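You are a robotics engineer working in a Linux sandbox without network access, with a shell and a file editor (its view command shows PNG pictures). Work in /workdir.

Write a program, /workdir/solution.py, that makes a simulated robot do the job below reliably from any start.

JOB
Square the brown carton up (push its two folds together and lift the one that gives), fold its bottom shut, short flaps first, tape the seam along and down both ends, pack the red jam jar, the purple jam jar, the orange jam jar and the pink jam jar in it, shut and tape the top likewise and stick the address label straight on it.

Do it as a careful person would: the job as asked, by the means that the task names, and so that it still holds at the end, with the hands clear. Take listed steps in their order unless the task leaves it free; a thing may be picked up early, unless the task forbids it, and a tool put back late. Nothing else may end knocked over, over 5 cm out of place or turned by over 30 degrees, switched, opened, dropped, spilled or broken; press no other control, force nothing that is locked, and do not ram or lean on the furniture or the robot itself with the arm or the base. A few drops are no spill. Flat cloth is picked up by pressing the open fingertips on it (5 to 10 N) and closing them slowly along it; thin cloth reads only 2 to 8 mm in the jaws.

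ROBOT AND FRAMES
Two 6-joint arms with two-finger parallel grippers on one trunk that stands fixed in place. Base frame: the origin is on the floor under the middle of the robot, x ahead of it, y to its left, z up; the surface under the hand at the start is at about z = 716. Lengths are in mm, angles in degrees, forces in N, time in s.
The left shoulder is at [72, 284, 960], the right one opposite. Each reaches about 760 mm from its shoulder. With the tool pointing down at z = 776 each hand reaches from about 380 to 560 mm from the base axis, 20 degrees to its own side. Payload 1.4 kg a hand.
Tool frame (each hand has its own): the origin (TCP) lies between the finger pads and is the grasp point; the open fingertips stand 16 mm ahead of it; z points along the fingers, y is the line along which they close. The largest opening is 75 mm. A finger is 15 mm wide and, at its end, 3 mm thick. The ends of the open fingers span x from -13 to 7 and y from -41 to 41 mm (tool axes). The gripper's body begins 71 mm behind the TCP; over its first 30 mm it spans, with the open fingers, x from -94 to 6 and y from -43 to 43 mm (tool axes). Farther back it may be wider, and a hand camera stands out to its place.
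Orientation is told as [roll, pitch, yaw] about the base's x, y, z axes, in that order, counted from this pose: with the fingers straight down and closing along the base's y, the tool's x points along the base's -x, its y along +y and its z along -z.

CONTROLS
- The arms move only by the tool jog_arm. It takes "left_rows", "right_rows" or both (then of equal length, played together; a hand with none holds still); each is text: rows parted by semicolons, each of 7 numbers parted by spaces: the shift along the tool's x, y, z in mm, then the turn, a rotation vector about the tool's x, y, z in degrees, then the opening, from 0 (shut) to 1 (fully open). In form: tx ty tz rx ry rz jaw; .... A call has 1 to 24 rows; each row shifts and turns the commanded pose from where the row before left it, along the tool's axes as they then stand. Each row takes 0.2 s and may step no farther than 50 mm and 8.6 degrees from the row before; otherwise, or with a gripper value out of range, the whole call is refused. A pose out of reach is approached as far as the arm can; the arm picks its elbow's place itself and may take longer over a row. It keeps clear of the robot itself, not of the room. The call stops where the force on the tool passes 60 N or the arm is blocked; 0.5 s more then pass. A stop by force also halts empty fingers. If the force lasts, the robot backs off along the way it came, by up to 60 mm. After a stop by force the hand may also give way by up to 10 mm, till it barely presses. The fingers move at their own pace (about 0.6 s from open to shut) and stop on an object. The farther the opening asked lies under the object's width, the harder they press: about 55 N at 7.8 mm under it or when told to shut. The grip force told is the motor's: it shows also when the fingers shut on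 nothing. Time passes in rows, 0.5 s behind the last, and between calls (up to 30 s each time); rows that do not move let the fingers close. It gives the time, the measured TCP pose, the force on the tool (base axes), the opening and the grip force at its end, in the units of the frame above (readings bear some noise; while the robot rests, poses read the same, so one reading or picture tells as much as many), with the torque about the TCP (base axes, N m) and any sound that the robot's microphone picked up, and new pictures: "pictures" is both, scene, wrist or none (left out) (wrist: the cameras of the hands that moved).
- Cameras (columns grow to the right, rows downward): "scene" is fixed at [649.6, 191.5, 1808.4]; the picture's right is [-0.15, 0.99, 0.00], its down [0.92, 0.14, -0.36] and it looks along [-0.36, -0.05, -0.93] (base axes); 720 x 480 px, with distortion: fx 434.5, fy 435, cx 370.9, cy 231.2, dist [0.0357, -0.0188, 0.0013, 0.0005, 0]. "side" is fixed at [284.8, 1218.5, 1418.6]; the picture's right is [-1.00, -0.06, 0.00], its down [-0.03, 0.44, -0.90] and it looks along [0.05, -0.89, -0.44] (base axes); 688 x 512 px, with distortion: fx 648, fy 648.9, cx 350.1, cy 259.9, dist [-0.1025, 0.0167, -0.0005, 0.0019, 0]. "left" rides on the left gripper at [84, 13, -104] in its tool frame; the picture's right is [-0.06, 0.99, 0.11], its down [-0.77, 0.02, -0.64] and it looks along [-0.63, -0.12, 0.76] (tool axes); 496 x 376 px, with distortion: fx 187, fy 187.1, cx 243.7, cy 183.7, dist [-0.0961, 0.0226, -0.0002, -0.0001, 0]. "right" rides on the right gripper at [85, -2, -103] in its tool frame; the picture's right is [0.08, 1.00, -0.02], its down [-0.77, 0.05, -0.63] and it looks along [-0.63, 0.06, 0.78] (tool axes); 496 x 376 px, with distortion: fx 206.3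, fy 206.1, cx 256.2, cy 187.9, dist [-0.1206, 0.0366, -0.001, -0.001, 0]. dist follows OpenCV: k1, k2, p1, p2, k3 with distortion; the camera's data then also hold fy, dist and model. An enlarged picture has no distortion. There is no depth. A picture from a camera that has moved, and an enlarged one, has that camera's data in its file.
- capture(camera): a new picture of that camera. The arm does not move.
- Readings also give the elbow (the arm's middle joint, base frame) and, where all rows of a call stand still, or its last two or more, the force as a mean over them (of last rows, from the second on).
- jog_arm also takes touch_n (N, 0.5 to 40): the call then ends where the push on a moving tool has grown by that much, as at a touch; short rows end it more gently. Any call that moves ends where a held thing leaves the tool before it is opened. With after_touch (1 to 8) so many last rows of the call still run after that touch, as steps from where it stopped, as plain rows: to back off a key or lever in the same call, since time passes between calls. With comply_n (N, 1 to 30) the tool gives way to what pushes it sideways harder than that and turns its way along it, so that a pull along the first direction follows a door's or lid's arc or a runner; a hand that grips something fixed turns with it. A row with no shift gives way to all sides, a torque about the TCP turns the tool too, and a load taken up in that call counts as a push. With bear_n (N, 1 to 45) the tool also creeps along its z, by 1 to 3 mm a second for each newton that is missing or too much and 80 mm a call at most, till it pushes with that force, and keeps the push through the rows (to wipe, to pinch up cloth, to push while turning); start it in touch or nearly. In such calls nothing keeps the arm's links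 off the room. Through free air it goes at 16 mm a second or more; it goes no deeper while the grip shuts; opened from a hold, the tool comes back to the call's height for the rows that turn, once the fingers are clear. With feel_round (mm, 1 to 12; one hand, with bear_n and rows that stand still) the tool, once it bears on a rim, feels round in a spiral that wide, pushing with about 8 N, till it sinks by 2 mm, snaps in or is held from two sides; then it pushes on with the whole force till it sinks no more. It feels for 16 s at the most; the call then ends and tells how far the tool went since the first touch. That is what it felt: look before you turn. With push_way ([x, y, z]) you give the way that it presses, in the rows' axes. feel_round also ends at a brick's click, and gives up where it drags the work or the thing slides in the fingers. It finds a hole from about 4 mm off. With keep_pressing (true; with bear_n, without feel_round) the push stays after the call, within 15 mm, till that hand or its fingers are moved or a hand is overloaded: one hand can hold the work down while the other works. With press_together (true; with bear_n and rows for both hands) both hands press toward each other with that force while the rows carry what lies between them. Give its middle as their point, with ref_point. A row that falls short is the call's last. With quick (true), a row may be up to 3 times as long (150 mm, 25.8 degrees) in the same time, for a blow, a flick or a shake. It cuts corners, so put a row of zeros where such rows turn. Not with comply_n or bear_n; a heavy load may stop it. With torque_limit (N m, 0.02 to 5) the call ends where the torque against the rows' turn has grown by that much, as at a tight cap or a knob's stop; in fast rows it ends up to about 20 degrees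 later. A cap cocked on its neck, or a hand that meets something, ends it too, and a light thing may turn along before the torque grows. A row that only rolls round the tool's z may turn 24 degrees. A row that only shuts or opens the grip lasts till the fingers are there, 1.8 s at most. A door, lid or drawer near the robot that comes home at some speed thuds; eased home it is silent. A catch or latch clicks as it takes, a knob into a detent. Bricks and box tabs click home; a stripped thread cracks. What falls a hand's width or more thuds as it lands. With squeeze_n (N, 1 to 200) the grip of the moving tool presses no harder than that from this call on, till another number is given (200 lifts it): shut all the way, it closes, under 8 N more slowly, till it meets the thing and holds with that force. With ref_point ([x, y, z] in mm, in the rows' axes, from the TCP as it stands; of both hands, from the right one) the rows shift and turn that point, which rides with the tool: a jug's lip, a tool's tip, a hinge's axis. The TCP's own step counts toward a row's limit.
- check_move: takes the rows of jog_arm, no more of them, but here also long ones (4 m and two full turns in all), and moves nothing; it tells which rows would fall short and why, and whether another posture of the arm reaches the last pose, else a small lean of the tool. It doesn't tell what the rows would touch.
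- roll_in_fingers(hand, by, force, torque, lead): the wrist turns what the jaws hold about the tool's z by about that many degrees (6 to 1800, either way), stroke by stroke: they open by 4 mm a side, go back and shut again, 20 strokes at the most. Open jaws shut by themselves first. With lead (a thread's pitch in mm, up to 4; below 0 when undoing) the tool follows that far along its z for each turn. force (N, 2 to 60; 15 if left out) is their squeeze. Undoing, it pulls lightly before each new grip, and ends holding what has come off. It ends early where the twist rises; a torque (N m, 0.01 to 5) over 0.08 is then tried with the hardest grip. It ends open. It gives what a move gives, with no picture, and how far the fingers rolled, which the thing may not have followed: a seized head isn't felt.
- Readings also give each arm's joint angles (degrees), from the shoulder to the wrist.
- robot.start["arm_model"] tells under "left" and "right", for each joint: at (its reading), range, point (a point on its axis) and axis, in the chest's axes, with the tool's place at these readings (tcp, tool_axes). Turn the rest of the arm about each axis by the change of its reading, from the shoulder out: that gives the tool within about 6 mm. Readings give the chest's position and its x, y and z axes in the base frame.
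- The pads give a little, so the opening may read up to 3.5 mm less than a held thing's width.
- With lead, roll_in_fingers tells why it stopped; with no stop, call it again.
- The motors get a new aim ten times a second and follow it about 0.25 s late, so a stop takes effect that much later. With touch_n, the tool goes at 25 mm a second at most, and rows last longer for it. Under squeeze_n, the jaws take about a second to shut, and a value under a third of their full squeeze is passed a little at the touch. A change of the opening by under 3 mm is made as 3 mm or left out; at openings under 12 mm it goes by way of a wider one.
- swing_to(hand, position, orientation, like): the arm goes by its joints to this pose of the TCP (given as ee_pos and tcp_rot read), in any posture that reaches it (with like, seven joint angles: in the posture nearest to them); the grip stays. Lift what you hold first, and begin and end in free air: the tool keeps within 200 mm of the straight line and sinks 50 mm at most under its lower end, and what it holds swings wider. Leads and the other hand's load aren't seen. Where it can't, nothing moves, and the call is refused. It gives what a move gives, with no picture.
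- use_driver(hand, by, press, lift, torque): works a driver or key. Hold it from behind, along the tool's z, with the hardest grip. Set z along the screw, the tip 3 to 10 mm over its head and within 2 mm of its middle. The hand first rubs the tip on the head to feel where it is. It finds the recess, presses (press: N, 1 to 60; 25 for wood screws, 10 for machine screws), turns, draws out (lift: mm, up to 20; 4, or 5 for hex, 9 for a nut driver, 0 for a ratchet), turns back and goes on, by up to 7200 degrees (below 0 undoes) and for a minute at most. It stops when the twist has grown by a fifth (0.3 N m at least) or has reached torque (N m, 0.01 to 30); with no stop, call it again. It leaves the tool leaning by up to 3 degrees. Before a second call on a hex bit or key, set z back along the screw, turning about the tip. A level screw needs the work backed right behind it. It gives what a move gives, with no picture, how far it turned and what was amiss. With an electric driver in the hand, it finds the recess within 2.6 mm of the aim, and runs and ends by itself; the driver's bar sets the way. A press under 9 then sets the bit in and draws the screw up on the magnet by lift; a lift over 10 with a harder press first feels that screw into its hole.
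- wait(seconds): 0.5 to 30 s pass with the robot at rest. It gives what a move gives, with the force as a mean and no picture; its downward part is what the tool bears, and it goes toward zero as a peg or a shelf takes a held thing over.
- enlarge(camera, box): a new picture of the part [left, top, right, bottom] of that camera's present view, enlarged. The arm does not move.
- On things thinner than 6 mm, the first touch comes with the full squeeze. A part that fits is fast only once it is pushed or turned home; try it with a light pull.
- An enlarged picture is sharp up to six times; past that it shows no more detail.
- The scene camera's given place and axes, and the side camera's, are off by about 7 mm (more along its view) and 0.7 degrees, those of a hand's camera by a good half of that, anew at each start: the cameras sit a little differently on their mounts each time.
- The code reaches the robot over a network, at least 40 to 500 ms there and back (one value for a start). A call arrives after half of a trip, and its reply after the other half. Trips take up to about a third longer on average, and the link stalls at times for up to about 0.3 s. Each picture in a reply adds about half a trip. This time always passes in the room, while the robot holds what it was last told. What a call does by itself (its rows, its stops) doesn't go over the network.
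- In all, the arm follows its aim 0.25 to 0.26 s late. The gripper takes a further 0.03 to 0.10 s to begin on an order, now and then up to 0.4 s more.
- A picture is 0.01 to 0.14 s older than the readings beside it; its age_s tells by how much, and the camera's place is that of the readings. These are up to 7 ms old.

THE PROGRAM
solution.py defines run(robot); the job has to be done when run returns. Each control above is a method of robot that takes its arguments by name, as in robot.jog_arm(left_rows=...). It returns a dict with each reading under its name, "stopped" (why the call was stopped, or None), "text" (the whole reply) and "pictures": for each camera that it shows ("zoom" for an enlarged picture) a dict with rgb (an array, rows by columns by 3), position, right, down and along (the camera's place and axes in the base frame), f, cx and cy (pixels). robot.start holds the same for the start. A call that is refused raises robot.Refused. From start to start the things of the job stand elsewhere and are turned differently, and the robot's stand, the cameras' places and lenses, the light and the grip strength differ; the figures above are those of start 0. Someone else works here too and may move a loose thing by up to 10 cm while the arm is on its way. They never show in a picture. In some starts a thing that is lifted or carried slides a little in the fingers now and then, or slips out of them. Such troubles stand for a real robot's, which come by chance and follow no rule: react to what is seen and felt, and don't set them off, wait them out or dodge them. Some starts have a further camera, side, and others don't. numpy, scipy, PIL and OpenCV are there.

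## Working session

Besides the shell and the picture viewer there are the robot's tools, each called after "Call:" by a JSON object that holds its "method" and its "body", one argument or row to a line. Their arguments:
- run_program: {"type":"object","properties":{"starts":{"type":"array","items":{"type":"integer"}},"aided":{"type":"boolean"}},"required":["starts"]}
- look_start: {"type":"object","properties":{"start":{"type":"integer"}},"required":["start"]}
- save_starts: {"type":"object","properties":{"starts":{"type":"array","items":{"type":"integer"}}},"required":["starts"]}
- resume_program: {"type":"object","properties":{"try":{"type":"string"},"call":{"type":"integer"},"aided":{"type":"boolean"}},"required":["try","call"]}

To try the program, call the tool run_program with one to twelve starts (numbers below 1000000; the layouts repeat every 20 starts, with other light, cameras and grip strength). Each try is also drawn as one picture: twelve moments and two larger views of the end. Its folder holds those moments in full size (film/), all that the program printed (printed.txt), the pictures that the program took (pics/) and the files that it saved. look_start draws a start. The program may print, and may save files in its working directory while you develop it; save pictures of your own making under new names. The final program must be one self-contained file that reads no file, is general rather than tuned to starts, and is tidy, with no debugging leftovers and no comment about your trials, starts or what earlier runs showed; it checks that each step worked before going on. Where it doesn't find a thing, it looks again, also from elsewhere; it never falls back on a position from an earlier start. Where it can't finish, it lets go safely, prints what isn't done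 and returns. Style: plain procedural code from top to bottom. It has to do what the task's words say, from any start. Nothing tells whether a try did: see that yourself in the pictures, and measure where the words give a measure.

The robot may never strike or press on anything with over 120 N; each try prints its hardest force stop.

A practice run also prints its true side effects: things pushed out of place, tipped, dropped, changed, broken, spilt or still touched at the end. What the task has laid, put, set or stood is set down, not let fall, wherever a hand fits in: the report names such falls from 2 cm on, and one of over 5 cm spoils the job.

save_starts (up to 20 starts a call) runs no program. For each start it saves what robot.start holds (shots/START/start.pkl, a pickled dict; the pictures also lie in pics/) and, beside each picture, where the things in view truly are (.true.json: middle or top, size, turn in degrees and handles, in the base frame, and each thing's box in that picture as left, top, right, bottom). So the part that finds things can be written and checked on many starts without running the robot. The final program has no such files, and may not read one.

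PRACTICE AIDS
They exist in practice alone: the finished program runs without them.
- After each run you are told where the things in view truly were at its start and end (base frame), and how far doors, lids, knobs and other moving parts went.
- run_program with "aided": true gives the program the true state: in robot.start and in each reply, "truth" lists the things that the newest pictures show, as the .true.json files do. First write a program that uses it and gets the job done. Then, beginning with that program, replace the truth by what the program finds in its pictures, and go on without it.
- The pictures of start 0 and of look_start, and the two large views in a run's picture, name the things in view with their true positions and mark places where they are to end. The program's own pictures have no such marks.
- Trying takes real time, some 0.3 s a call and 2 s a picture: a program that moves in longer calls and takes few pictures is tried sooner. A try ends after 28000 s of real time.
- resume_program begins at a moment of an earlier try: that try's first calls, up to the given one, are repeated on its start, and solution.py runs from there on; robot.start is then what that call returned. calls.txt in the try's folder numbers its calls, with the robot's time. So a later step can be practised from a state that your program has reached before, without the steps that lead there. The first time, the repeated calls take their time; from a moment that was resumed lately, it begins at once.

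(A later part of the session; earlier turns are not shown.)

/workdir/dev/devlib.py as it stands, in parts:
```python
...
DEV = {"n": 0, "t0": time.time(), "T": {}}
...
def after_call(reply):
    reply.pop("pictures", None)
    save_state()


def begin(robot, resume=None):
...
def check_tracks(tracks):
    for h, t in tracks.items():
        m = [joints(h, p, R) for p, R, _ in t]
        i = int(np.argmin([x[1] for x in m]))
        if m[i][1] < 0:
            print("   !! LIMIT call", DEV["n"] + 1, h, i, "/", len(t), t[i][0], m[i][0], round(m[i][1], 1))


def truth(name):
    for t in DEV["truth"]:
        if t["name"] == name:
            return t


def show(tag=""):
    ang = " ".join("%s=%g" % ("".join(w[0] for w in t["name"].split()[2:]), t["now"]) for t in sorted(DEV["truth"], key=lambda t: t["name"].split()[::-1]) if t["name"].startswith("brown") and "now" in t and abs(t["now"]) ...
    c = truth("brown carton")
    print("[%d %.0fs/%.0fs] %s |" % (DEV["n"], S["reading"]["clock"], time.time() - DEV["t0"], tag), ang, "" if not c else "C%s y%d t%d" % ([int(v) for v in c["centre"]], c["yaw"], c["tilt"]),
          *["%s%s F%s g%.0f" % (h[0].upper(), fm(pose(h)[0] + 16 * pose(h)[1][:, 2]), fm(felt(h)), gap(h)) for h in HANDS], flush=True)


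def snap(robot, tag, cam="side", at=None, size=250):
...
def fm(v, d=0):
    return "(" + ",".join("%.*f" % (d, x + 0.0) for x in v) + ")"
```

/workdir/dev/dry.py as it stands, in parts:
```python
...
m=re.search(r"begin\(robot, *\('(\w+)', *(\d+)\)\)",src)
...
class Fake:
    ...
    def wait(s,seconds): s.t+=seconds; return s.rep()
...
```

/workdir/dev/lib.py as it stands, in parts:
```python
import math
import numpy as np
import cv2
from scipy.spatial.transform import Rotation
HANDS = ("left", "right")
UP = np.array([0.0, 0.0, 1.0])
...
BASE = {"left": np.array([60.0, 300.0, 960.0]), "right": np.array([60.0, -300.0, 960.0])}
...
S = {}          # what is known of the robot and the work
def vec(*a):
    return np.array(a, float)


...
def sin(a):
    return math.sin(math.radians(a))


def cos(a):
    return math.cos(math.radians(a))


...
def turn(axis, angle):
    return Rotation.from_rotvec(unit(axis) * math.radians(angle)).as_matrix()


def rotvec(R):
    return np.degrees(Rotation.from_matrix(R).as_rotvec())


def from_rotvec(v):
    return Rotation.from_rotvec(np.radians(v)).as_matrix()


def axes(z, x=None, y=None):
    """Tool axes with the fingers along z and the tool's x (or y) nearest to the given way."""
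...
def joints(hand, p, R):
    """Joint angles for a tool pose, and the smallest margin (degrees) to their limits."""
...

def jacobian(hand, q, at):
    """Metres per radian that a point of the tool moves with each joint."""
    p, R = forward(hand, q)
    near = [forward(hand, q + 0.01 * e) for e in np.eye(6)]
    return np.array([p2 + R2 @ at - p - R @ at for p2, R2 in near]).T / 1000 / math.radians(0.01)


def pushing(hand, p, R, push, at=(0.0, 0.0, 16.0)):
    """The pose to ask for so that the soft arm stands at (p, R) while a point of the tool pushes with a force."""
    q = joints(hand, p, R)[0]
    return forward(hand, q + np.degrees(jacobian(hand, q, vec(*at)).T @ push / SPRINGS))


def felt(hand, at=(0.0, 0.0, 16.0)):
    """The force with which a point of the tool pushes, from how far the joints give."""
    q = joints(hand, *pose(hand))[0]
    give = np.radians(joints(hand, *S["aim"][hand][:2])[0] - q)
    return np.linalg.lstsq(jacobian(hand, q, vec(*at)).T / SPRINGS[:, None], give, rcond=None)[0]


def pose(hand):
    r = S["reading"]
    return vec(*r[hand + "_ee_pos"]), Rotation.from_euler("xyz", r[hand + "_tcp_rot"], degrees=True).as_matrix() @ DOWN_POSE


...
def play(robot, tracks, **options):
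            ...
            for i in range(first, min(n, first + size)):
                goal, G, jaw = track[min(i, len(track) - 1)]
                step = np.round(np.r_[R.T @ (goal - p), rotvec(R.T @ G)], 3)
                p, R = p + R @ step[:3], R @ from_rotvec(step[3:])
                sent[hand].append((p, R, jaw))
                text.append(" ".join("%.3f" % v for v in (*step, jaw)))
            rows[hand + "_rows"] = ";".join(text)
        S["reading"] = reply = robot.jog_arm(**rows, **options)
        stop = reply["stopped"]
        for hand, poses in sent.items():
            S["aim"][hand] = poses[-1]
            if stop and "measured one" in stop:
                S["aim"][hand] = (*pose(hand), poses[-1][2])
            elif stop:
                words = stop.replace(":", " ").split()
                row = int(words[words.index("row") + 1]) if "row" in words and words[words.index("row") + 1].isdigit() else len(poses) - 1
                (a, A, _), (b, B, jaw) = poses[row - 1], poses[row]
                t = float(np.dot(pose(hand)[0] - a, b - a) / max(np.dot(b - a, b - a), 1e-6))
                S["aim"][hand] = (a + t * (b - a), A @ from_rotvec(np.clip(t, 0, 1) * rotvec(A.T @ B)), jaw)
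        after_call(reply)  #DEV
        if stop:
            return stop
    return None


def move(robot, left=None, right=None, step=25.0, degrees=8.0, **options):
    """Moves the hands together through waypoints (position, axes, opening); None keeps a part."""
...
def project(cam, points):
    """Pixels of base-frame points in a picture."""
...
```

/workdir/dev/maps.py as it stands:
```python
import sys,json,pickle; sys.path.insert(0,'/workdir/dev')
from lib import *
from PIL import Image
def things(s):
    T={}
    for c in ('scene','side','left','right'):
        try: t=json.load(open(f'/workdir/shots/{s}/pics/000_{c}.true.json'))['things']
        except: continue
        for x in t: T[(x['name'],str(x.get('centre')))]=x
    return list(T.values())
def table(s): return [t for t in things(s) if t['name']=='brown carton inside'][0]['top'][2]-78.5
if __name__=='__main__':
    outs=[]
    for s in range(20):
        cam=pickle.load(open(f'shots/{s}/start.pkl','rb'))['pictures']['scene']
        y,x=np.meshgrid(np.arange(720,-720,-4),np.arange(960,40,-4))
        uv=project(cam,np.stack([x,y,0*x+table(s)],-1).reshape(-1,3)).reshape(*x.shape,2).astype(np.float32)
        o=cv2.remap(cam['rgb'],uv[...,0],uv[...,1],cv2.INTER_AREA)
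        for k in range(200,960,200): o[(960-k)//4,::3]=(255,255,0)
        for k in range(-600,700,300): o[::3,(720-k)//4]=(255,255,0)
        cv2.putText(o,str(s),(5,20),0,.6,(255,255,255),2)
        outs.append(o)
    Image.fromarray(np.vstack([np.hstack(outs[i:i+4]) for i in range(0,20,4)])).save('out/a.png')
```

Call:
{"method": "resume_program", "body": {
  "try": "010_start8",
  "call": 5,
  "aided": true
}}

```text
start 8: the program ran to its end; ended at 27 s after 9 calls; force stops 0; side effects: jam carton left bottom is still touched; picture: runs/011_start8/film.png
truly, at the start (base frame, mm): brown carton middle [490.0, 56.0, 728.0], turned -92.0 degrees; jam jar middle [404.0, -410.0, 764.0], turned 81.0 degrees; brown carton inside top [448.0, 58.0, 805.0], turned -92.0 degrees; jam jar middle [425.0, -314.0, 764.0], turned 14.0 degrees; jam jar middle [522.0, -363.0, 764.0], turned -23.0 degrees; jam jar middle [469.0, -422.0, 764.0], turned -18.0 degrees; address label middle [417.0, 453.0, 802.0], turned -76.0 degrees; hand towel middle [326.0, -770.0, 887.0], its own corners [[190.0, -1007.0, 887.0], [488.0, -983.0, 887.0], [457.0, -541.0, 887.0], [159.0, -565.0, 887.0]], 100% lying open; soap bar drawer middle [352.0, -704.0, 782.0], slid to 0.0 (shut 0.0, open 270.0); label feeder middle [442.0, 459.0, 764.0], turned -76.0 degrees; red tape gun middle [457.0, 305.0, 755.0], turned -5.0 degrees; jar tray middle [469.0, -369.0, 733.0], turned -112.0 degrees; brown carton left bottom flap middle [408.0, 84.0, 735.0], turned to 0.0 degrees (shut 90.0, open 0.0)
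truly, at the end (base frame, mm): brown carton middle [497.0, 58.0, 728.0], turned -93.0 degrees; jam jar middle [404.0, -410.0, 764.0], turned 81.0 degrees; brown carton inside top [455.0, 60.0, 805.0], turned -93.0 degrees; jam jar middle [425.0, -314.0, 764.0], turned 14.0 degrees; jam jar middle [522.0, -363.0, 764.0], turned -23.0 degrees; jam jar middle [469.0, -422.0, 764.0], turned -18.0 degrees; address label middle [417.0, 453.0, 802.0], turned -76.0 degrees; brown carton front bottom flap middle [410.0, 63.0, 728.0], turned to -0.1 degrees (shut 90.0, open 0.0); brown carton left bottom flap middle [416.0, 88.0, 735.0], turned to 0.6 degrees (shut 90.0, open 0.0); brown carton back bottom flap middle [402.0, -87.0, 738.0], turned to -0.4 degrees (shut 90.0, open 0.0); brown carton right bottom flap middle [405.0, -112.0, 731.0], turned to 0.6 degrees (shut 90.0, open 0.0); brown carton left wall middle [498.0, 83.0, 735.0], turned to 2.0 degrees (shut 90.0, open 0.0); brown carton right wall middle [487.0, -117.0, 731.0], turned to 2.0 degrees (shut 90.0, open 0.0); brown carton back wall middle [488.0, -92.0, 737.0], turned to 178.0 degrees (shut 90.0, open 0.0); jar tray middle [469.0, -369.0, 733.0], turned -112.0 degrees; brown carton front top flap middle [583.0, 53.0, 728.0], turned to 0.3 degrees (shut 90.0, open 0.0)
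truly, parts that move: soap bar drawer slides from 0 (shut) to 270 (open) mm: 0 at the start, 0 to 0 on the way, 0 at the end; brown carton left bottom flap turns from 90 (shut) to 0 (open) degrees: 0 at the start, 0 to 2.8 on the way, 0.6 at the end; brown carton front bottom flap turns from 90 (shut) to 0 (open) degrees: 0 at the start, -2.4 to 0 on the way, -0.1 at the end; brown carton right wall turns from 90 (shut) to 0 (open) degrees: 2 at the start, 2 to 2 on the way, 2 at the end; brown carton right bottom flap turns from 90 (shut) to 0 (open) degrees: -0 at the start, -0 to 0.7 on the way, 0.6 at the end; brown carton back wall turns from 90 (shut) to 0 (open) degrees: 178 at the start, 178 to 178 on the way, 178 at the end; brown carton back bottom flap turns from 90 (shut) to 0 (open) degrees: 0 at the start, -5.1 to 0 on the way, -0.4 at the end; brown carton right top flap turns from 90 (shut) to 0 (open) degrees: -0 at the start, -0 to 0.2 on the way, 0.2 at the end
[6 15s/14s] pushed | bw=178 lw=2 rw=2 C[495, 55, 728] y-92 t0 L(377,35,729) F(3,-0,-14) g0 R(373,-199,729) F(2,12,-15) g0
[8 17s/17s] arc 10 | bw=178 lw=2 rw=2 C[497, 58, 728] y-93 t0 L(378,39,729) F(2,-1,-14) g0 R(371,-183,732) F(0,6,0) g0
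(0.0,5.6,0.3)
[9 18s/19s] arc 20 | bbf=-5.1 fbf=-2.4 lbf=2.8 bw=178 lw=2 rw=2 C[496, 58, 730] y-93 t1 L(378,39,729) F(2,-1,-14) g0 R(370,-182,747) F(-0,6,3) g0
(-0.2,5.7,2.8)
[10 20s/21s] arc 30 | bw=178 lw=2 rw=2 C[497, 58, 728] y-93 t0 L(378,39,729) F(2,-0,-14) g0 R(373,-149,776) F(-0,0,2) g0
(-0.2,0.1,1.7)
[11 21s/22s] arc 40 | bw=178 lw=2 rw=2 C[497, 58, 728] y-93 t0 L(378,39,729) F(2,-0,-14) g0 R(374,-133,794) F(-0,-1,2) g0
(-0.1,-0.7,1.9)
[13 23s/25s] released | bw=178 lw=2 rw=2 C[497, 58, 728] y-93 t0 L(378,39,729) F(2,-0,-14) g0 R(373,-204,796) F(-0,-0,1) g0
[14 23s/29s] later | bw=178 lw=2 rw=2 C[497, 58, 728] y-93 t0 L(378,39,729) F(2,-0,-14) g0 R(373,-204,796) F(-0,-0,1) g0
```

```bash
cd /workdir; ./v 2 500
```

```text
(no output)
```

View /workdir/out/a.png

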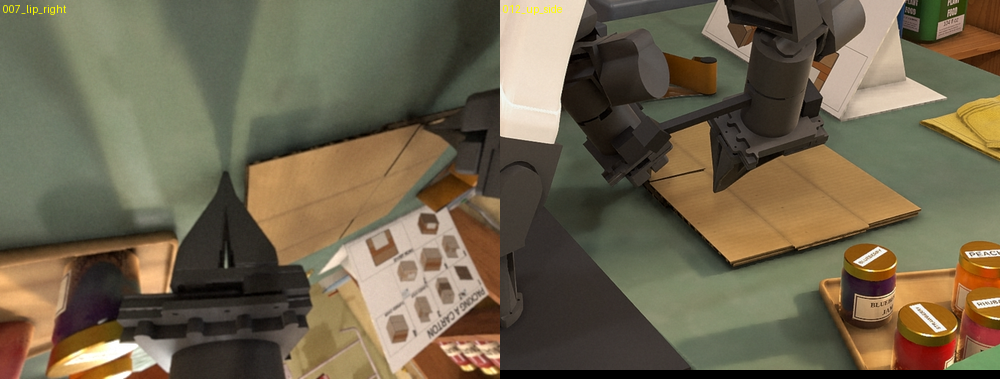

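```bash
cd /workdir; cat > dev/e5.py <<'E'
def tip(p,R,at=(0,0,16)): return p-R@vec(*at)
def run(robot):
    robot=begin(robot,('010_start8',5))
    zt=721
    c=vec(490,55,zt); u=vec(cos(-92),sin(-92),0); v=np.cross(UP,u)
    RR=axes(-UP-u*0.5+v*0.6,x=-v)
    pr=c+u*70+v*30
    RL=axes(-UP*cos(55)+v*sin(55),x=-u)
    pl=c+u*30-v*135
    move(robot,left=[(tip(pl+UP*20,RL),),(tip(pl+UP*15,RL),RL)],right=[(tip(pr+UP*60+u*100,RR),RR),(tip(pr+UP*25,RR),)])
    move(robot,left=(tip(pl-UP*8,RL),),right=pushing('right',tip(pr+UP*12,RR),RR,-UP*8)); show('held')
    z0=pose('left')[0][2]
    a=S['aim']['left'][0].copy(); a[2]=z0+3
    move(robot,left=(a+v*8,),step=5); print(pose('left')[0][2]-z0)
    a[2]+=3-(pose('left')[0][2]-z0)
    move(robot,left=(a+v*35,),step=5); print(pose('left')[0][2]-z0); show('against')
    snap(robot,'in','left')
    move(robot,left=(a+v*55,),step=5); show('in')
    move(robot,left=(a+v*55-UP*15,),step=5); show('in')
    move(robot,right=(tip(pr+UP*100+u*100,RR),RR)); show('off')
    for j in (0.25,0.5,0.75,1.0):
        move(robot,left=(a+v*55-UP*15+RL[:,1]*np.sign(RL[2,1])*37*j,None,j)); show('open %.2f'%j)
    snap(robot,'up','side',c+u*75,300)
    move(robot,left=(a+v*55-UP*15,None,0.0)); show('shut')
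    move(robot,left=[(a+v*50+UP*4,),(a-v*10+UP*4,)]); show('out')
    robot.wait(seconds=3); show('later')
E
./mk dev/e5.py; python3 dev/dry.py 8
```

```text
dry time 25
```

Call:
{"method": "resume_program", "body": {
  "try": "010_start8",
  "call": 5,
  "aided": true
}}

```text
start 8: the program ran to its end; ended at 36 s after 16 calls; force stops 0; side effects: none; picture: runs/012_start8/film.png
truly, at the start (base frame, mm): brown carton middle [490.0, 56.0, 728.0], turned -92.0 degrees; jam jar middle [404.0, -410.0, 764.0], turned 81.0 degrees; brown carton inside top [448.0, 58.0, 805.0], turned -92.0 degrees; jam jar middle [425.0, -314.0, 764.0], turned 14.0 degrees; jam jar middle [522.0, -363.0, 764.0], turned -23.0 degrees; jam jar middle [469.0, -422.0, 764.0], turned -18.0 degrees; address label middle [417.0, 453.0, 802.0], turned -76.0 degrees; hand towel middle [326.0, -770.0, 887.0], its own corners [[190.0, -1007.0, 887.0], [488.0, -983.0, 887.0], [457.0, -541.0, 887.0], [159.0, -565.0, 887.0]], 100% lying open; soap bar drawer middle [352.0, -704.0, 782.0], slid to 0.0 (shut 0.0, open 270.0); label feeder middle [442.0, 459.0, 764.0], turned -76.0 degrees; red tape gun middle [457.0, 305.0, 755.0], turned -5.0 degrees; jar tray middle [469.0, -369.0, 733.0], turned -112.0 degrees; brown carton left bottom flap middle [408.0, 84.0, 735.0], turned to 0.0 degrees (shut 90.0, open 0.0)
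truly, at the end (base frame, mm): jam jar middle [404.0, -410.0, 764.0], turned 81.0 degrees; brown carton inside top [443.0, 58.0, 805.0], turned -91.0 degrees; jam jar middle [425.0, -314.0, 764.0], turned 14.0 degrees; jam jar middle [522.0, -363.0, 764.0], turned -23.0 degrees; jam jar middle [469.0, -422.0, 764.0], turned -18.0 degrees; address label middle [417.0, 453.0, 802.0], turned -76.0 degrees; brown carton front bottom flap middle [399.0, 59.0, 728.0], turned to -0.0 degrees (shut 90.0, open 0.0); brown carton left bottom flap middle [403.0, 84.0, 735.0], turned to 0.4 degrees (shut 90.0, open 0.0); brown carton back bottom flap middle [395.0, -91.0, 737.0], turned to 0.0 degrees (shut 90.0, open 0.0); brown carton back wall middle [482.0, -93.0, 737.0], turned to 178.0 degrees (shut 90.0, open 0.0); brown carton back top flap middle [568.0, -95.0, 737.0], turned to 0.0 degrees (shut 90.0, open 0.0); brown carton right wall middle [481.0, -118.0, 731.0], turned to 2.0 degrees (shut 90.0, open 0.0); brown carton right top flap middle [563.0, -120.0, 731.0], turned to -0.0 degrees (shut 90.0, open 0.0); brown carton right bottom flap middle [399.0, -116.0, 731.0], turned to -0.0 degrees (shut 90.0, open 0.0); brown carton left wall middle [486.0, 82.0, 735.0], turned to 2.0 degrees (shut 90.0, open 0.0); brown carton front top flap middle [571.0, 55.0, 728.0], turned to 0.0 degrees (shut 90.0, open 0.0)
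truly, parts that move: soap bar drawer slides from 0 (shut) to 270 (open) mm: 0 at the start, 0 to 0 on the way, 0 at the end; brown carton left bottom flap turns from 90 (shut) to 0 (open) degrees: 0 at the start, 0 to 0.5 on the way, 0.4 at the end; brown carton front bottom flap turns from 90 (shut) to 0 (open) degrees: 0 at the start, 0 to 0 on the way, -0 at the end; brown carton right wall turns from 90 (shut) to 0 (open) degrees: 2 at the start, 2 to 2 on the way, 2 at the end; brown carton right bottom flap turns from 90 (shut) to 0 (open) degrees: -0 at the start, -0 to -0 on the way, -0 at the end; brown carton back wall turns from 90 (shut) to 0 (open) degrees: 178 at the start, 178 to 178 on the way, 178 at the end; brown carton back bottom flap turns from 90 (shut) to 0 (open) degrees: 0 at the start, 0 to 0 on the way, 0 at the end; brown carton right top flap turns from 90 (shut) to 0 (open) degrees: -0 at the start, -0 to -0 on the way, -0 at the end
   [7] left hand out of reach, approached as far as the arm can: row 1 (row 1: the arm would meet the robot's body; short by 6.0 mm and 0
[7 15s/17s] held | bw=178 lw=2 rw=2 C[484, 58, 728] y-91 t0 L(356,27,737) F(11,-1,-6) g0 R(507,-19,736) F(3,4,-13) g0
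22.600000000000023
6.0
[9 19s/23s] against | bw=178 lw=2 rw=2 C[484, 58, 728] y-91 t0 L(388,28,743) F(12,-0,-6) g0 R(508,-20,737) F(3,4,-13) g0
[11 21s/27s] in | bw=178 lw=2 rw=2  L(405,27,739) F(12,-0,-6) g0 R(509,-21,737) F(3,4,-13) g0
[12 22s/28s] in | bw=178 lw=2 rw=2  L(410,26,728) F(10,0,-5) g0 R(509,-21,737) F(3,4,-13) g0
[13 24s/31s] off | bw=178 lw=2 rw=2  L(410,25,729) F(10,0,-5) g0 R(526,-106,856) F(2,2,-9) g0
[14 25s/33s] open 0.25 | bw=178 lw=2 rw=2  L(418,25,737) F(9,-0,-5) g19 R(526,-107,855) F(2,1,-9) g0
[15 27s/35s] open 0.50 | bw=178 lw=2 rw=2  L(423,24,746) F(8,-0,-5) g38 R(526,-107,855) F(2,1,-9) g0
[16 28s/36s] open 0.75 | bw=178 lw=2 rw=2  L(429,24,753) F(9,-0,-5) g56 R(526,-107,855) F(2,1,-9) g0
[17 29s/39s] open 1.00 | bw=178 lw=2 rw=2  L(434,24,761) F(8,-0,-5) g75 R(526,-107,855) F(2,1,-9) g0
[19 31s/42s] shut | bw=178 lw=2 rw=2  L(411,26,729) F(10,-0,-5) g0 R(526,-107,855) F(2,1,-9) g0
   [20] left hand out of reach, approached as far as the arm can: row 4 (row 4: the arm would meet the robot's body; short by 5.0 mm and 0
   [20] the left wrist leant on something, up to 7 N
[20 32s/44s] out | bw=178 lw=2 rw=2  L(356,32,746) F(2,-0,-1) g0 R(526,-107,855) F(2,1,-9) g0
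   [21] the left wrist leant on something, up to 7 N
[21 32s/47s] later | bw=178 lw=2 rw=2  L(356,32,746) F(2,-0,-1) g0 R(526,-107,855) F(2,1,-9) g0
```

```bash
cd /workdir; ./v 2 500
```

```text
(no output)
```

View /workdir/out/a.png

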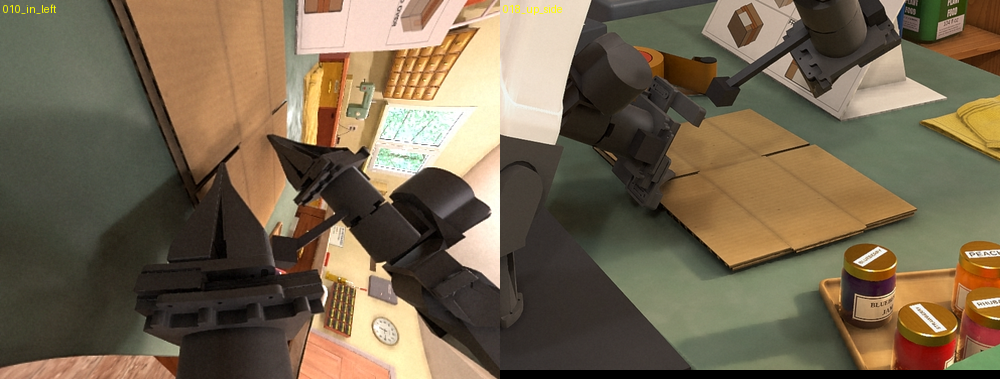

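```bash
cd /workdir; python3 - <<'E'
import pickle
for r,n in (('012_start8',7),('012_start8',20),('009_start11',1),('007_start17',10)):
    S=pickle.load(open(f'runs/{r}/state/{n}.pkl','rb'))['reading']
    print({k:v for k,v in S.items() if not k.startswith(('left_','right_','chest','text','truth','clock','left j','right j'))})
E
cat > dev/beam.py <<'E'
from maps import *
outs=[]
for s in (5,17):
    cam=pickle.load(open(f'shots/{s}/start.pkl','rb'))['pictures']['scene']
    y,x=np.meshgrid(np.arange(500,-500,-1),np.arange(240,-20,-1))
    uv=project(cam,np.stack([x,y,0*x+893],-1).reshape(-1,3)).reshape(*x.shape,2).astype(np.float32)
    o=cv2.remap(cam['rgb'],uv[...,0],uv[...,1],cv2.INTER_LINEAR)
    for k in range(0,240,50): o[(240-k),::3]=(255,255,0); cv2.putText(o,str(k),(0,240-k),0,.4,(255,255,255))
    for k in range(-400,500,100): o[::3,(500-k)]=(255,255,0)
    outs.append(o)
Image.fromarray(np.vstack(outs)).save('out/a.png')
E
python3 dev/beam.py
```

```text
{'stopped': None, 'left hand out of reach, approached as far as the arm can': "row 1 (row 1: the arm would meet the robot's body; short by 6.0 mm and 0.0 degrees)"}
{'stopped': None, 'left hand out of reach, approached as far as the arm can': "row 4 (row 4: the arm would meet the robot's body; short by 5.0 mm and 0.0 degrees)", 'the left wrist leant on something, up to 7 N': ''}
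{'stopped': None, 'left hand out of reach, approached as far as the arm can': "row 8 (row 8: the arm can't take that pose from this posture; short by 40.0 mm and 1.0 degrees)"}
{'stopped': None, 'left hand out of reach, approached as far as the arm can': 'row 9 (row 9: the arm would meet the other arm; short by 4.0 mm and 0.0 degrees)', 'stops so far': 1}
```

View /workdir/out/a.png

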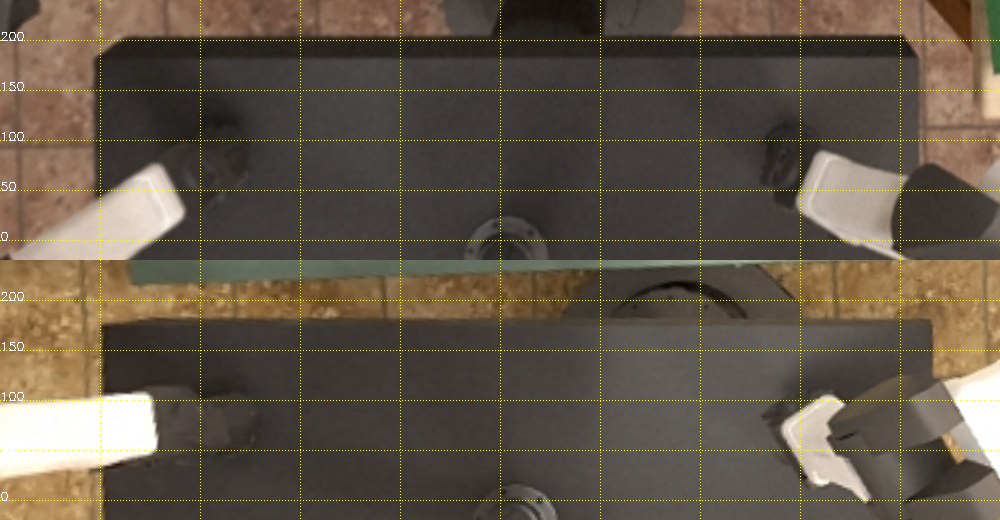

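```bash
cd /workdir; python3 - <<'E'
s=open('dev/lib.py').read()
a=s.index('        stop = reply["stopped"]'); b=s.index('        after_call(reply)')
s=s[:a]+'''        short = {h: reply[k] for h in HANDS for k in reply if k.startswith(h + " hand out of reach")}
        stop = reply["stopped"] or " ".join(short.values()) or None
        found = re.search(r"row (\\d+)", stop or "")
        for hand, poses in sent.items():
            row = min(max(int(found.group(1)), 1), len(poses) - 1) if found else len(poses) - 1
            (a, A, _), (b, B, jaw) = poses[row - 1], poses[row]
            length = max(np.linalg.norm(b - a), 1e-3)
            part = 1.0
            if reply["stopped"]:
                part = float(np.dot(pose(hand)[0] - a, b - a)) / length ** 2
            elif hand in short:
                missing = re.search(r"short by ([\\d.]+)", short[hand])
                part = max(0.0, 1 - float(missing.group(1)) / length) if missing else 0.0
            S["aim"][hand] = (a + part * (b - a), A @ from_rotvec(np.clip(part, 0, 1) * rotvec(A.T @ B)), jaw)
            if stop and "measured one" in stop:
                S["aim"][hand] = (*pose(hand), jaw)
'''+s[b:]
s=s.replace('import math\n','import math\nimport re\n')
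s=s.replace('''def jacobian(''','''HAND_BALLS = np.array([(0, 0, 4, 10), (-10, 0, -20, 18), (-16, 0, -46, 23), (-48, 0, -44, 22), (-78, 0, -56, 22),
                       (-12, 26, -75, 19), (-12, -26, -75, 19), (-76, 26, -75, 19), (-76, -26, -75, 19),
                       (-44, 0, -105, 32), (-44, 0, -140, 31), (-44, 0, -172, 31),
                       (25, 0, -118, 10), (55, 0, -118, 10), (91, 0, -116, 20)], float)


def balls(hand, p, R):
    """Balls (x, y, z, radius) that cover the hand, wrist and forearm at a tool pose."""
    q = joints(hand, p, R)[0]
    A = turn(UP, q[0]) @ turn((0, 1, 0), q[1] + q[2] + q[3] - 180)
    w = p - 166.3 * R[:, 2] - 44.0 * R[:, 0]
    elbow = BASE[hand] + turn(UP, q[0]) @ vec(20 + 264 * sin(q[1]), 0, 264 * cos(q[1]))
    knuckle = w + 74 * A[:, 2]
    arm = [(*(w + 62 * A[:, 0]), 36), (*(w + 45 * A[:, 0] + 50 * A[:, 2]), 32), (*knuckle, 40)]
    arm += [(*(knuckle + t * (elbow - knuckle)), 36) for t in (0.25, 0.5, 0.75, 1.0)]
    return np.vstack([np.column_stack([p + HAND_BALLS[:, :3] @ R.T, HAND_BALLS[:, 3]]), arm])


def box_gap(spheres, middle, A, half):
    """The least distance from the balls to a box."""
    d = np.abs((spheres[:, :3] - middle) @ A) - half
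    return float((np.linalg.norm(np.maximum(d, 0), axis=1) + np.minimum(d.max(axis=1), 0) - spheres[:, 3]).min())


def beam_gap(spheres):
    return box_gap(spheres, vec(30, 0, 862), np.eye(3), vec(140, 410, 32))


def jacobian(''')
open('dev/lib.py','w').write(s)
s=open('dev/devlib.py').read()
s=s.replace('''def truth(name)''','''        g = [beam_gap(balls(h, p, R)) for p, R, _ in t]
        if min(g) < 8:
            print("   !! BEAM call", DEV["n"] + 1, h, int(np.argmin(g)), "/", len(t), round(min(g)))
    n = max(len(t) for t in tracks.values())
    g = []
    for i in range(n):
        a, b = [balls(h, *(tracks[h][min(i, len(tracks[h]) - 1)] if h in tracks else S["aim"][h])[:2]) for h in HANDS]
        g.append((np.linalg.norm(a[:, None, :3] - b[None, :, :3], axis=2) - a[:, None, 3] - b[None, :, 3]).min())
    if min(g) < 8:
        print("   !! ARMS call", DEV["n"] + 1, int(np.argmin(g)), "/", n, round(min(g)))


def truth(name)''').replace('''round(m[i][1], 1))


        g =''','''round(m[i][1], 1))
        g =''')
open('dev/devlib.py','w').write(s)
E
cat > dev/e5.py <<'E'
def tip(p,R,at=(0,0,16)): return p-R@vec(*at)
def run(robot):
    robot=begin(robot,('010_start8',4))
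    zt=721
    c=vec(490,55,zt); u=vec(cos(-92),sin(-92),0); v=np.cross(UP,u)
    RL=S['aim']['left'][1]; a=S['aim']['left'][0]
    move(robot,left=[(a-v*3,),(a-v*3-UP*8,)],step=3); show('on')
    move(robot,left=pushing('left',a-v*3-UP*6,RL,-UP*16),step=5); show('pressed')
    snap(robot,'lip','left')
    RR=axes(-UP-u*0.3+v*0.1,x=-v)
    pr=c+u*262-v*108
    move(robot,right=[(tip(pr+UP*25,RR),RR),(tip(pr-UP*1,RR),),pushing('right',tip(pr-u*15,RR),RR,-u*8-UP)],step=10); show('pushed')
    hinge=c+u*99-v*108
    for a in range(8,50,8):
        move(robot,right=pushing('right',tip(hinge+148*(u*cos(a)+UP*sin(a)),RR),RR,-u*8),step=6)
        show('arc %d'%(a)); print(fm(felt('right'),1))
    snap(robot,'up','side',c+u*75,300)
    move(robot,right=(S['aim']['right'][0]+u*90,RR))
    show('released')
    robot.wait(seconds=3); show('later')
E
./mk dev/e5.py; python3 dev/dry.py 8
```

```text
dry time 26
```

Call:
{"method": "resume_program", "body": {
  "try": "010_start8",
  "call": 4,
  "aided": true
}}

```text
start 8: the program ran to its end; ended at 32 s after 13 calls; force stops 0; side effects: jam carton left bottom is still touched; picture: runs/013_start8/film.png
truly, at the start (base frame, mm): brown carton middle [490.0, 56.0, 728.0], turned -92.0 degrees; jam jar middle [404.0, -410.0, 764.0], turned 81.0 degrees; brown carton inside top [448.0, 58.0, 805.0], turned -92.0 degrees; jam jar middle [425.0, -314.0, 764.0], turned 14.0 degrees; jam jar middle [522.0, -363.0, 764.0], turned -23.0 degrees; jam jar middle [469.0, -422.0, 764.0], turned -18.0 degrees; address label middle [417.0, 453.0, 802.0], turned -76.0 degrees; hand towel middle [326.0, -770.0, 887.0], its own corners [[190.0, -1007.0, 887.0], [488.0, -983.0, 887.0], [457.0, -541.0, 887.0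], [159.0, -565.0, 887.0]], 100% lying open; soap bar drawer middle [352.0, -704.0, 782.0], slid to 0.0 (shut 0.0, open 270.0); label feeder middle [442.0, 459.0, 764.0], turned -76.0 degrees; red tape gun middle [457.0, 305.0, 755.0], turned -5.0 degrees; jar tray middle [469.0, -369.0, 733.0], turned -112.0 degrees; brown carton left bottom flap middle [408.0, 84.0, 735.0], turned to 0.0 degrees (shut 90.0, open 0.0)
truly, at the end (base frame, mm): jam jar middle [404.0, -410.0, 764.0], turned 81.0 degrees; brown carton inside top [453.0, 58.0, 805.0], turned -92.0 degrees; jam jar middle [425.0, -314.0, 764.0], turned 14.0 degrees; jam jar middle [522.0, -363.0, 764.0], turned -23.0 degrees; jam jar middle [469.0, -422.0, 764.0], turned -18.0 degrees; address label middle [417.0, 453.0, 802.0], turned -76.0 degrees; brown carton front bottom flap middle [409.0, 60.0, 728.0], turned to -0.1 degrees (shut 90.0, open 0.0); brown carton left bottom flap middle [414.0, 85.0, 734.0], turned to 0.6 degrees (shut 90.0, open 0.0); brown carton back bottom flap middle [403.0, -90.0, 738.0], turned to -0.4 degrees (shut 90.0, open 0.0); brown carton left wall middle [496.0, 81.0, 735.0], turned to 2.0 degrees (shut 90.0, open 0.0); brown carton right bottom flap middle [406.0, -115.0, 731.0], turned to 0.4 degrees (shut 90.0, open 0.0); brown carton back wall middle [489.0, -94.0, 737.0], turned to 178.0 degrees (shut 90.0, open 0.0); brown carton right wall middle [488.0, -119.0, 731.0], turned to 2.0 degrees (shut 90.0, open 0.0); brown carton front top flap middle [581.0, 53.0, 729.0], turned to 0.4 degrees (shut 90.0, open 0.0); brown carton left top flap middle [578.0, 78.0, 735.0], turned to 0.0 degrees (shut 90.0, open 0.0); jar tray middle [469.0, -369.0, 733.0], turned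 -112.0 degrees
truly, parts that move: soap bar drawer slides from 0 (shut) to 270 (open) mm: 0 at the start, 0 to 0 on the way, 0 at the end; brown carton left bottom flap turns from 90 (shut) to 0 (open) degrees: 0 at the start, 0 to 2 on the way, 0.6 at the end; brown carton front bottom flap turns from 90 (shut) to 0 (open) degrees: 0 at the start, -1.6 to 0 on the way, -0.1 at the end; brown carton right wall turns from 90 (shut) to 0 (open) degrees: 2 at the start, 2 to 2 on the way, 2 at the end; brown carton right bottom flap turns from 90 (shut) to 0 (open) degrees: -0 at the start, -0.1 to 4.4 on the way, 0.4 at the end; brown carton back wall turns from 90 (shut) to 0 (open) degrees: 178 at the start, 178 to 178 on the way, 178 at the end; brown carton back bottom flap turns from 90 (shut) to 0 (open) degrees: 0 at the start, -4.2 to 0 on the way, -0.4 at the end; brown carton right top flap turns from 90 (shut) to 0 (open) degrees: -0 at the start, -0 to 0.3 on the way, 0.3 at the end
[5 10s/10s] on | bw=178 lw=2 rw=2 C[495, 55, 728] y-92 t0 L(378,34,730) F(3,-0,-5) g0 R(457,-204,754) F(-0,0,-1) g0
[6 14s/16s] pressed | bw=178 lw=2 rw=2 C[495, 55, 728] y-92 t0 L(376,36,728) F(2,-0,-19) g0 R(457,-204,754) F(-0,0,-1) g0
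[8 18s/24s] pushed | bw=178 lw=2 rw=2  L(377,37,728) F(2,-0,-19) g0 R(375,-186,729) F(1,9,-7) g0
[9 19s/26s] arc 8 | bbf=-4.2 fbf=-1.6 lbf=2 rbf=4.4 bw=178 lw=2 rw=2  L(377,37,728) F(2,-0,-19) g0 R(375,-186,737) F(-1,6,4) g0
(-0.5,6.3,3.7)
[10 21s/29s] arc 16 | bw=178 lw=2 rw=2  L(376,37,728) F(2,-0,-19) g0 R(377,-151,771) F(-0,1,1) g0
(-0.1,1.0,1.1)
[11 22s/31s] arc 24 | bw=178 lw=2 rw=2  L(376,37,728) F(2,-0,-19) g0 R(378,-142,790) F(-0,-0,2) g0
(-0.2,-0.2,1.7)
[12 24s/33s] arc 32 | bw=178 lw=2 rw=2  L(376,37,728) F(2,-0,-19) g0 R(379,-132,810) F(0,-0,1) g0
(0.1,-0.1,0.9)
[13 25s/36s] arc 40 | bw=178 lw=2 rw=2  L(376,37,728) F(2,-0,-19) g0 R(380,-119,828) F(0,-0,0) g0
(0.1,-0.1,0.4)
[14 27s/38s] arc 48 | bw=178 lw=2 rw=2  L(376,37,728) F(2,-0,-19) g0 R(380,-103,844) F(0,-0,0) g0
(0.1,-0.1,0.2)
[16 29s/42s] released | bw=178 lw=2 rw=2  L(376,37,728) F(2,-0,-19) g0 R(377,-189,845) F(0,-1,0) g0
[17 29s/47s] later | bw=178 lw=2 rw=2  L(376,37,728) F(2,-0,-19) g0 R(377,-189,845) F(0,-1,0) g0
```

```bash
cd /workdir; python3 - <<'E'
s=open('dev/e5.py').read()
a=s.index("    move(robot,left=[(a-v*3,)"); b=s.index("    snap(robot,'lip'")
s=s[:a]+'''    move(robot,left=[(a-v*25,),(a-v*25-UP*4,),(a-v*12-UP*4,)],step=5); show('before')
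    a=a-UP*(4+pose('left')[0][2]+16*RL[2,2]-726.5)
    move(robot,left=(a+v*2,),step=4); show('on')
    p=pose('left')[0]
    move(robot,left=pushing('left',p-UP*2,RL,-UP*14+v*1),step=5); show('pressed')
    c=c+v*6
'''+s[b:]
s=s.replace("range(8,50,8)","range(5,41,5)")
open('dev/e5.py','w').write(s)
E
./mk dev/e5.py; python3 dev/dry.py 8
```

```text
dry time 30
```

Call:
{"method": "resume_program", "body": {
  "try": "010_start8",
  "call": 4,
  "aided": true
}}

```text
start 8: the program ran to its end; ended at 35 s after 16 calls; force stops 0; side effects: none; picture: runs/014_start8/film.png
truly, at the start (base frame, mm): brown carton middle [490.0, 56.0, 728.0], turned -92.0 degrees; jam jar middle [404.0, -410.0, 764.0], turned 81.0 degrees; brown carton inside top [448.0, 58.0, 805.0], turned -92.0 degrees; jam jar middle [425.0, -314.0, 764.0], turned 14.0 degrees; jam jar middle [522.0, -363.0, 764.0], turned -23.0 degrees; jam jar middle [469.0, -422.0, 764.0], turned -18.0 degrees; address label middle [417.0, 453.0, 802.0], turned -76.0 degrees; hand towel middle [326.0, -770.0, 887.0], its own corners [[190.0, -1007.0, 887.0], [488.0, -983.0, 887.0], [457.0, -541.0, 887.0], [159.0, -565.0, 887.0]], 100% lying open; soap bar drawer middle [352.0, -704.0, 782.0], slid to 0.0 (shut 0.0, open 270.0); label feeder middle [442.0, 459.0, 764.0], turned -76.0 degrees; red tape gun middle [457.0, 305.0, 755.0], turned -5.0 degrees; jar tray middle [469.0, -369.0, 733.0], turned -112.0 degrees; brown carton left bottom flap middle [408.0, 84.0, 735.0], turned to 0.0 degrees (shut 90.0, open 0.0)
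truly, at the end (base frame, mm): jam jar middle [404.0, -410.0, 764.0], turned 81.0 degrees; brown carton inside top [479.0, 81.0, 805.0], turned -99.0 degrees; jam jar middle [425.0, -314.0, 764.0], turned 14.0 degrees; jam jar middle [522.0, -363.0, 764.0], turned -23.0 degrees; jam jar middle [469.0, -422.0, 764.0], turned -18.0 degrees; address label middle [417.0, 453.0, 802.0], turned -76.0 degrees; brown carton front bottom flap middle [435.0, 89.0, 728.0], turned to 0.0 degrees (shut 90.0, open 0.0); brown carton back bottom flap middle [411.0, -59.0, 737.0], turned to 0.0 degrees (shut 90.0, open 0.0); brown carton left bottom flap middle [443.0, 113.0, 735.0], turned to 0.4 degrees (shut 90.0, open 0.0); brown carton right bottom flap middle [411.0, -85.0, 731.0], turned to 0.0 degrees (shut 90.0, open 0.0); brown carton back wall middle [496.0, -73.0, 737.0], turned to 178.0 degrees (shut 90.0, open 0.0); brown carton left wall middle [524.0, 99.0, 735.0], turned to 2.0 degrees (shut 90.0, open 0.0); brown carton right wall middle [492.0, -98.0, 731.0], turned to 2.0 degrees (shut 90.0, open 0.0); jar tray middle [469.0, -369.0, 733.0], turned -112.0 degrees; brown carton front top flap middle [606.0, 61.0, 728.0], turned to 0.0 degrees (shut 90.0, open 0.0); brown carton back top flap middle [581.0, -87.0, 737.0], turned to 0.0 degrees (shut 90.0, open 0.0)
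truly, parts that move: soap bar drawer slides from 0 (shut) to 270 (open) mm: 0 at the start, 0 to 0 on the way, 0 at the end; brown carton left bottom flap turns from 90 (shut) to 0 (open) degrees: 0 at the start, 0 to 0.4 on the way, 0.4 at the end; brown carton front bottom flap turns from 90 (shut) to 0 (open) degrees: 0 at the start, -0.1 to 0 on the way, 0 at the end; brown carton right wall turns from 90 (shut) to 0 (open) degrees: 2 at the start, 2 to 2 on the way, 2 at the end; brown carton right bottom flap turns from 90 (shut) to 0 (open) degrees: -0 at the start, -0 to -0 on the way, 0 at the end; brown carton back wall turns from 90 (shut) to 0 (open) degrees: 178 at the start, 178 to 178 on the way, 178 at the end; brown carton back bottom flap turns from 90 (shut) to 0 (open) degrees: 0 at the start, 0 to 0 on the way, 0 at the end; brown carton right top flap turns from 90 (shut) to 0 (open) degrees: -0 at the start, -0 to -0 on the way, -0 at the end
[5 11s/10s] before | bw=178 lw=2 rw=2 C[493, 55, 728] y-92 t0 L(367,35,726) F(0,0,-1) g0 R(457,-204,754) F(-0,0,-1) g0
[6 12s/12s] on | bw=178 lw=2 rw=2 C[502, 54, 728] y-94 t0 L(379,36,727) F(1,0,-1) g0 R(457,-204,754) F(-0,0,-1) g0
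[7 15s/17s] pressed | bw=178 lw=2 rw=2 C[502, 54, 728] y-94 t0 L(374,38,719) F(1,0,-12) g0 R(457,-204,754) F(-0,0,-1) g0
[9 20s/24s] pushed | bw=178 lw=2 rw=2  L(373,39,718) F(1,0,-12) g0 R(381,-158,732) F(1,2,-2) g0
[10 21s/26s] arc 5 | bw=178 lw=2 rw=2  L(373,39,718) F(1,0,-12) g0 R(383,-154,743) F(-0,-0,2) g0
(-0.1,-0.2,1.6)
[11 22s/27s] arc 10 | bw=178 lw=2 rw=2  L(373,39,718) F(1,0,-12) g0 R(383,-151,757) F(-0,-0,1) g0
(-0.0,-0.3,1.3)
[12 23s/29s] arc 15 | bw=178 lw=2 rw=2  L(373,39,718) F(1,0,-12) g0 R(383,-149,770) F(0,-0,1) g0
(0.0,-0.0,1.0)
[13 25s/30s] arc 20 | bw=178 lw=2 rw=2  L(373,39,718) F(1,0,-12) g0 R(384,-145,783) F(0,0,0) g0
(0.2,0.2,0.4)
[14 26s/32s] arc 25 | bw=178 lw=2 rw=2  L(373,39,718) F(1,0,-12) g0 R(384,-139,796) F(0,0,-0) g0
(0.1,0.2,-0.0)
[15 27s/33s] arc 30 | bw=178 lw=2 rw=2  L(373,39,718) F(1,0,-12) g0 R(382,-131,808) F(0,-0,0) g0
(0.2,-0.1,0.2)
[16 28s/34s] arc 35 | bw=178 lw=2 rw=2  L(373,39,718) F(1,0,-12) g0 R(383,-125,819) F(0,-0,-0) g0
(0.2,-0.1,-0.1)
[17 30s/35s] arc 40 | bw=178 lw=2 rw=2  L(373,39,718) F(1,0,-12) g0 R(385,-117,829) F(0,-0,0) g0
(0.3,-0.3,0.3)
[19 32s/38s] released | bw=178 lw=2 rw=2  L(373,39,718) F(1,0,-12) g0 R(379,-209,828) F(0,-0,0) g0
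[20 32s/42s] later | bw=178 lw=2 rw=2  L(373,39,718) F(1,0,-12) g0 R(379,-209,828) F(0,-0,0) g0
```

```bash
cd /workdir; ./v 2 500
```

```text
(no output)
```

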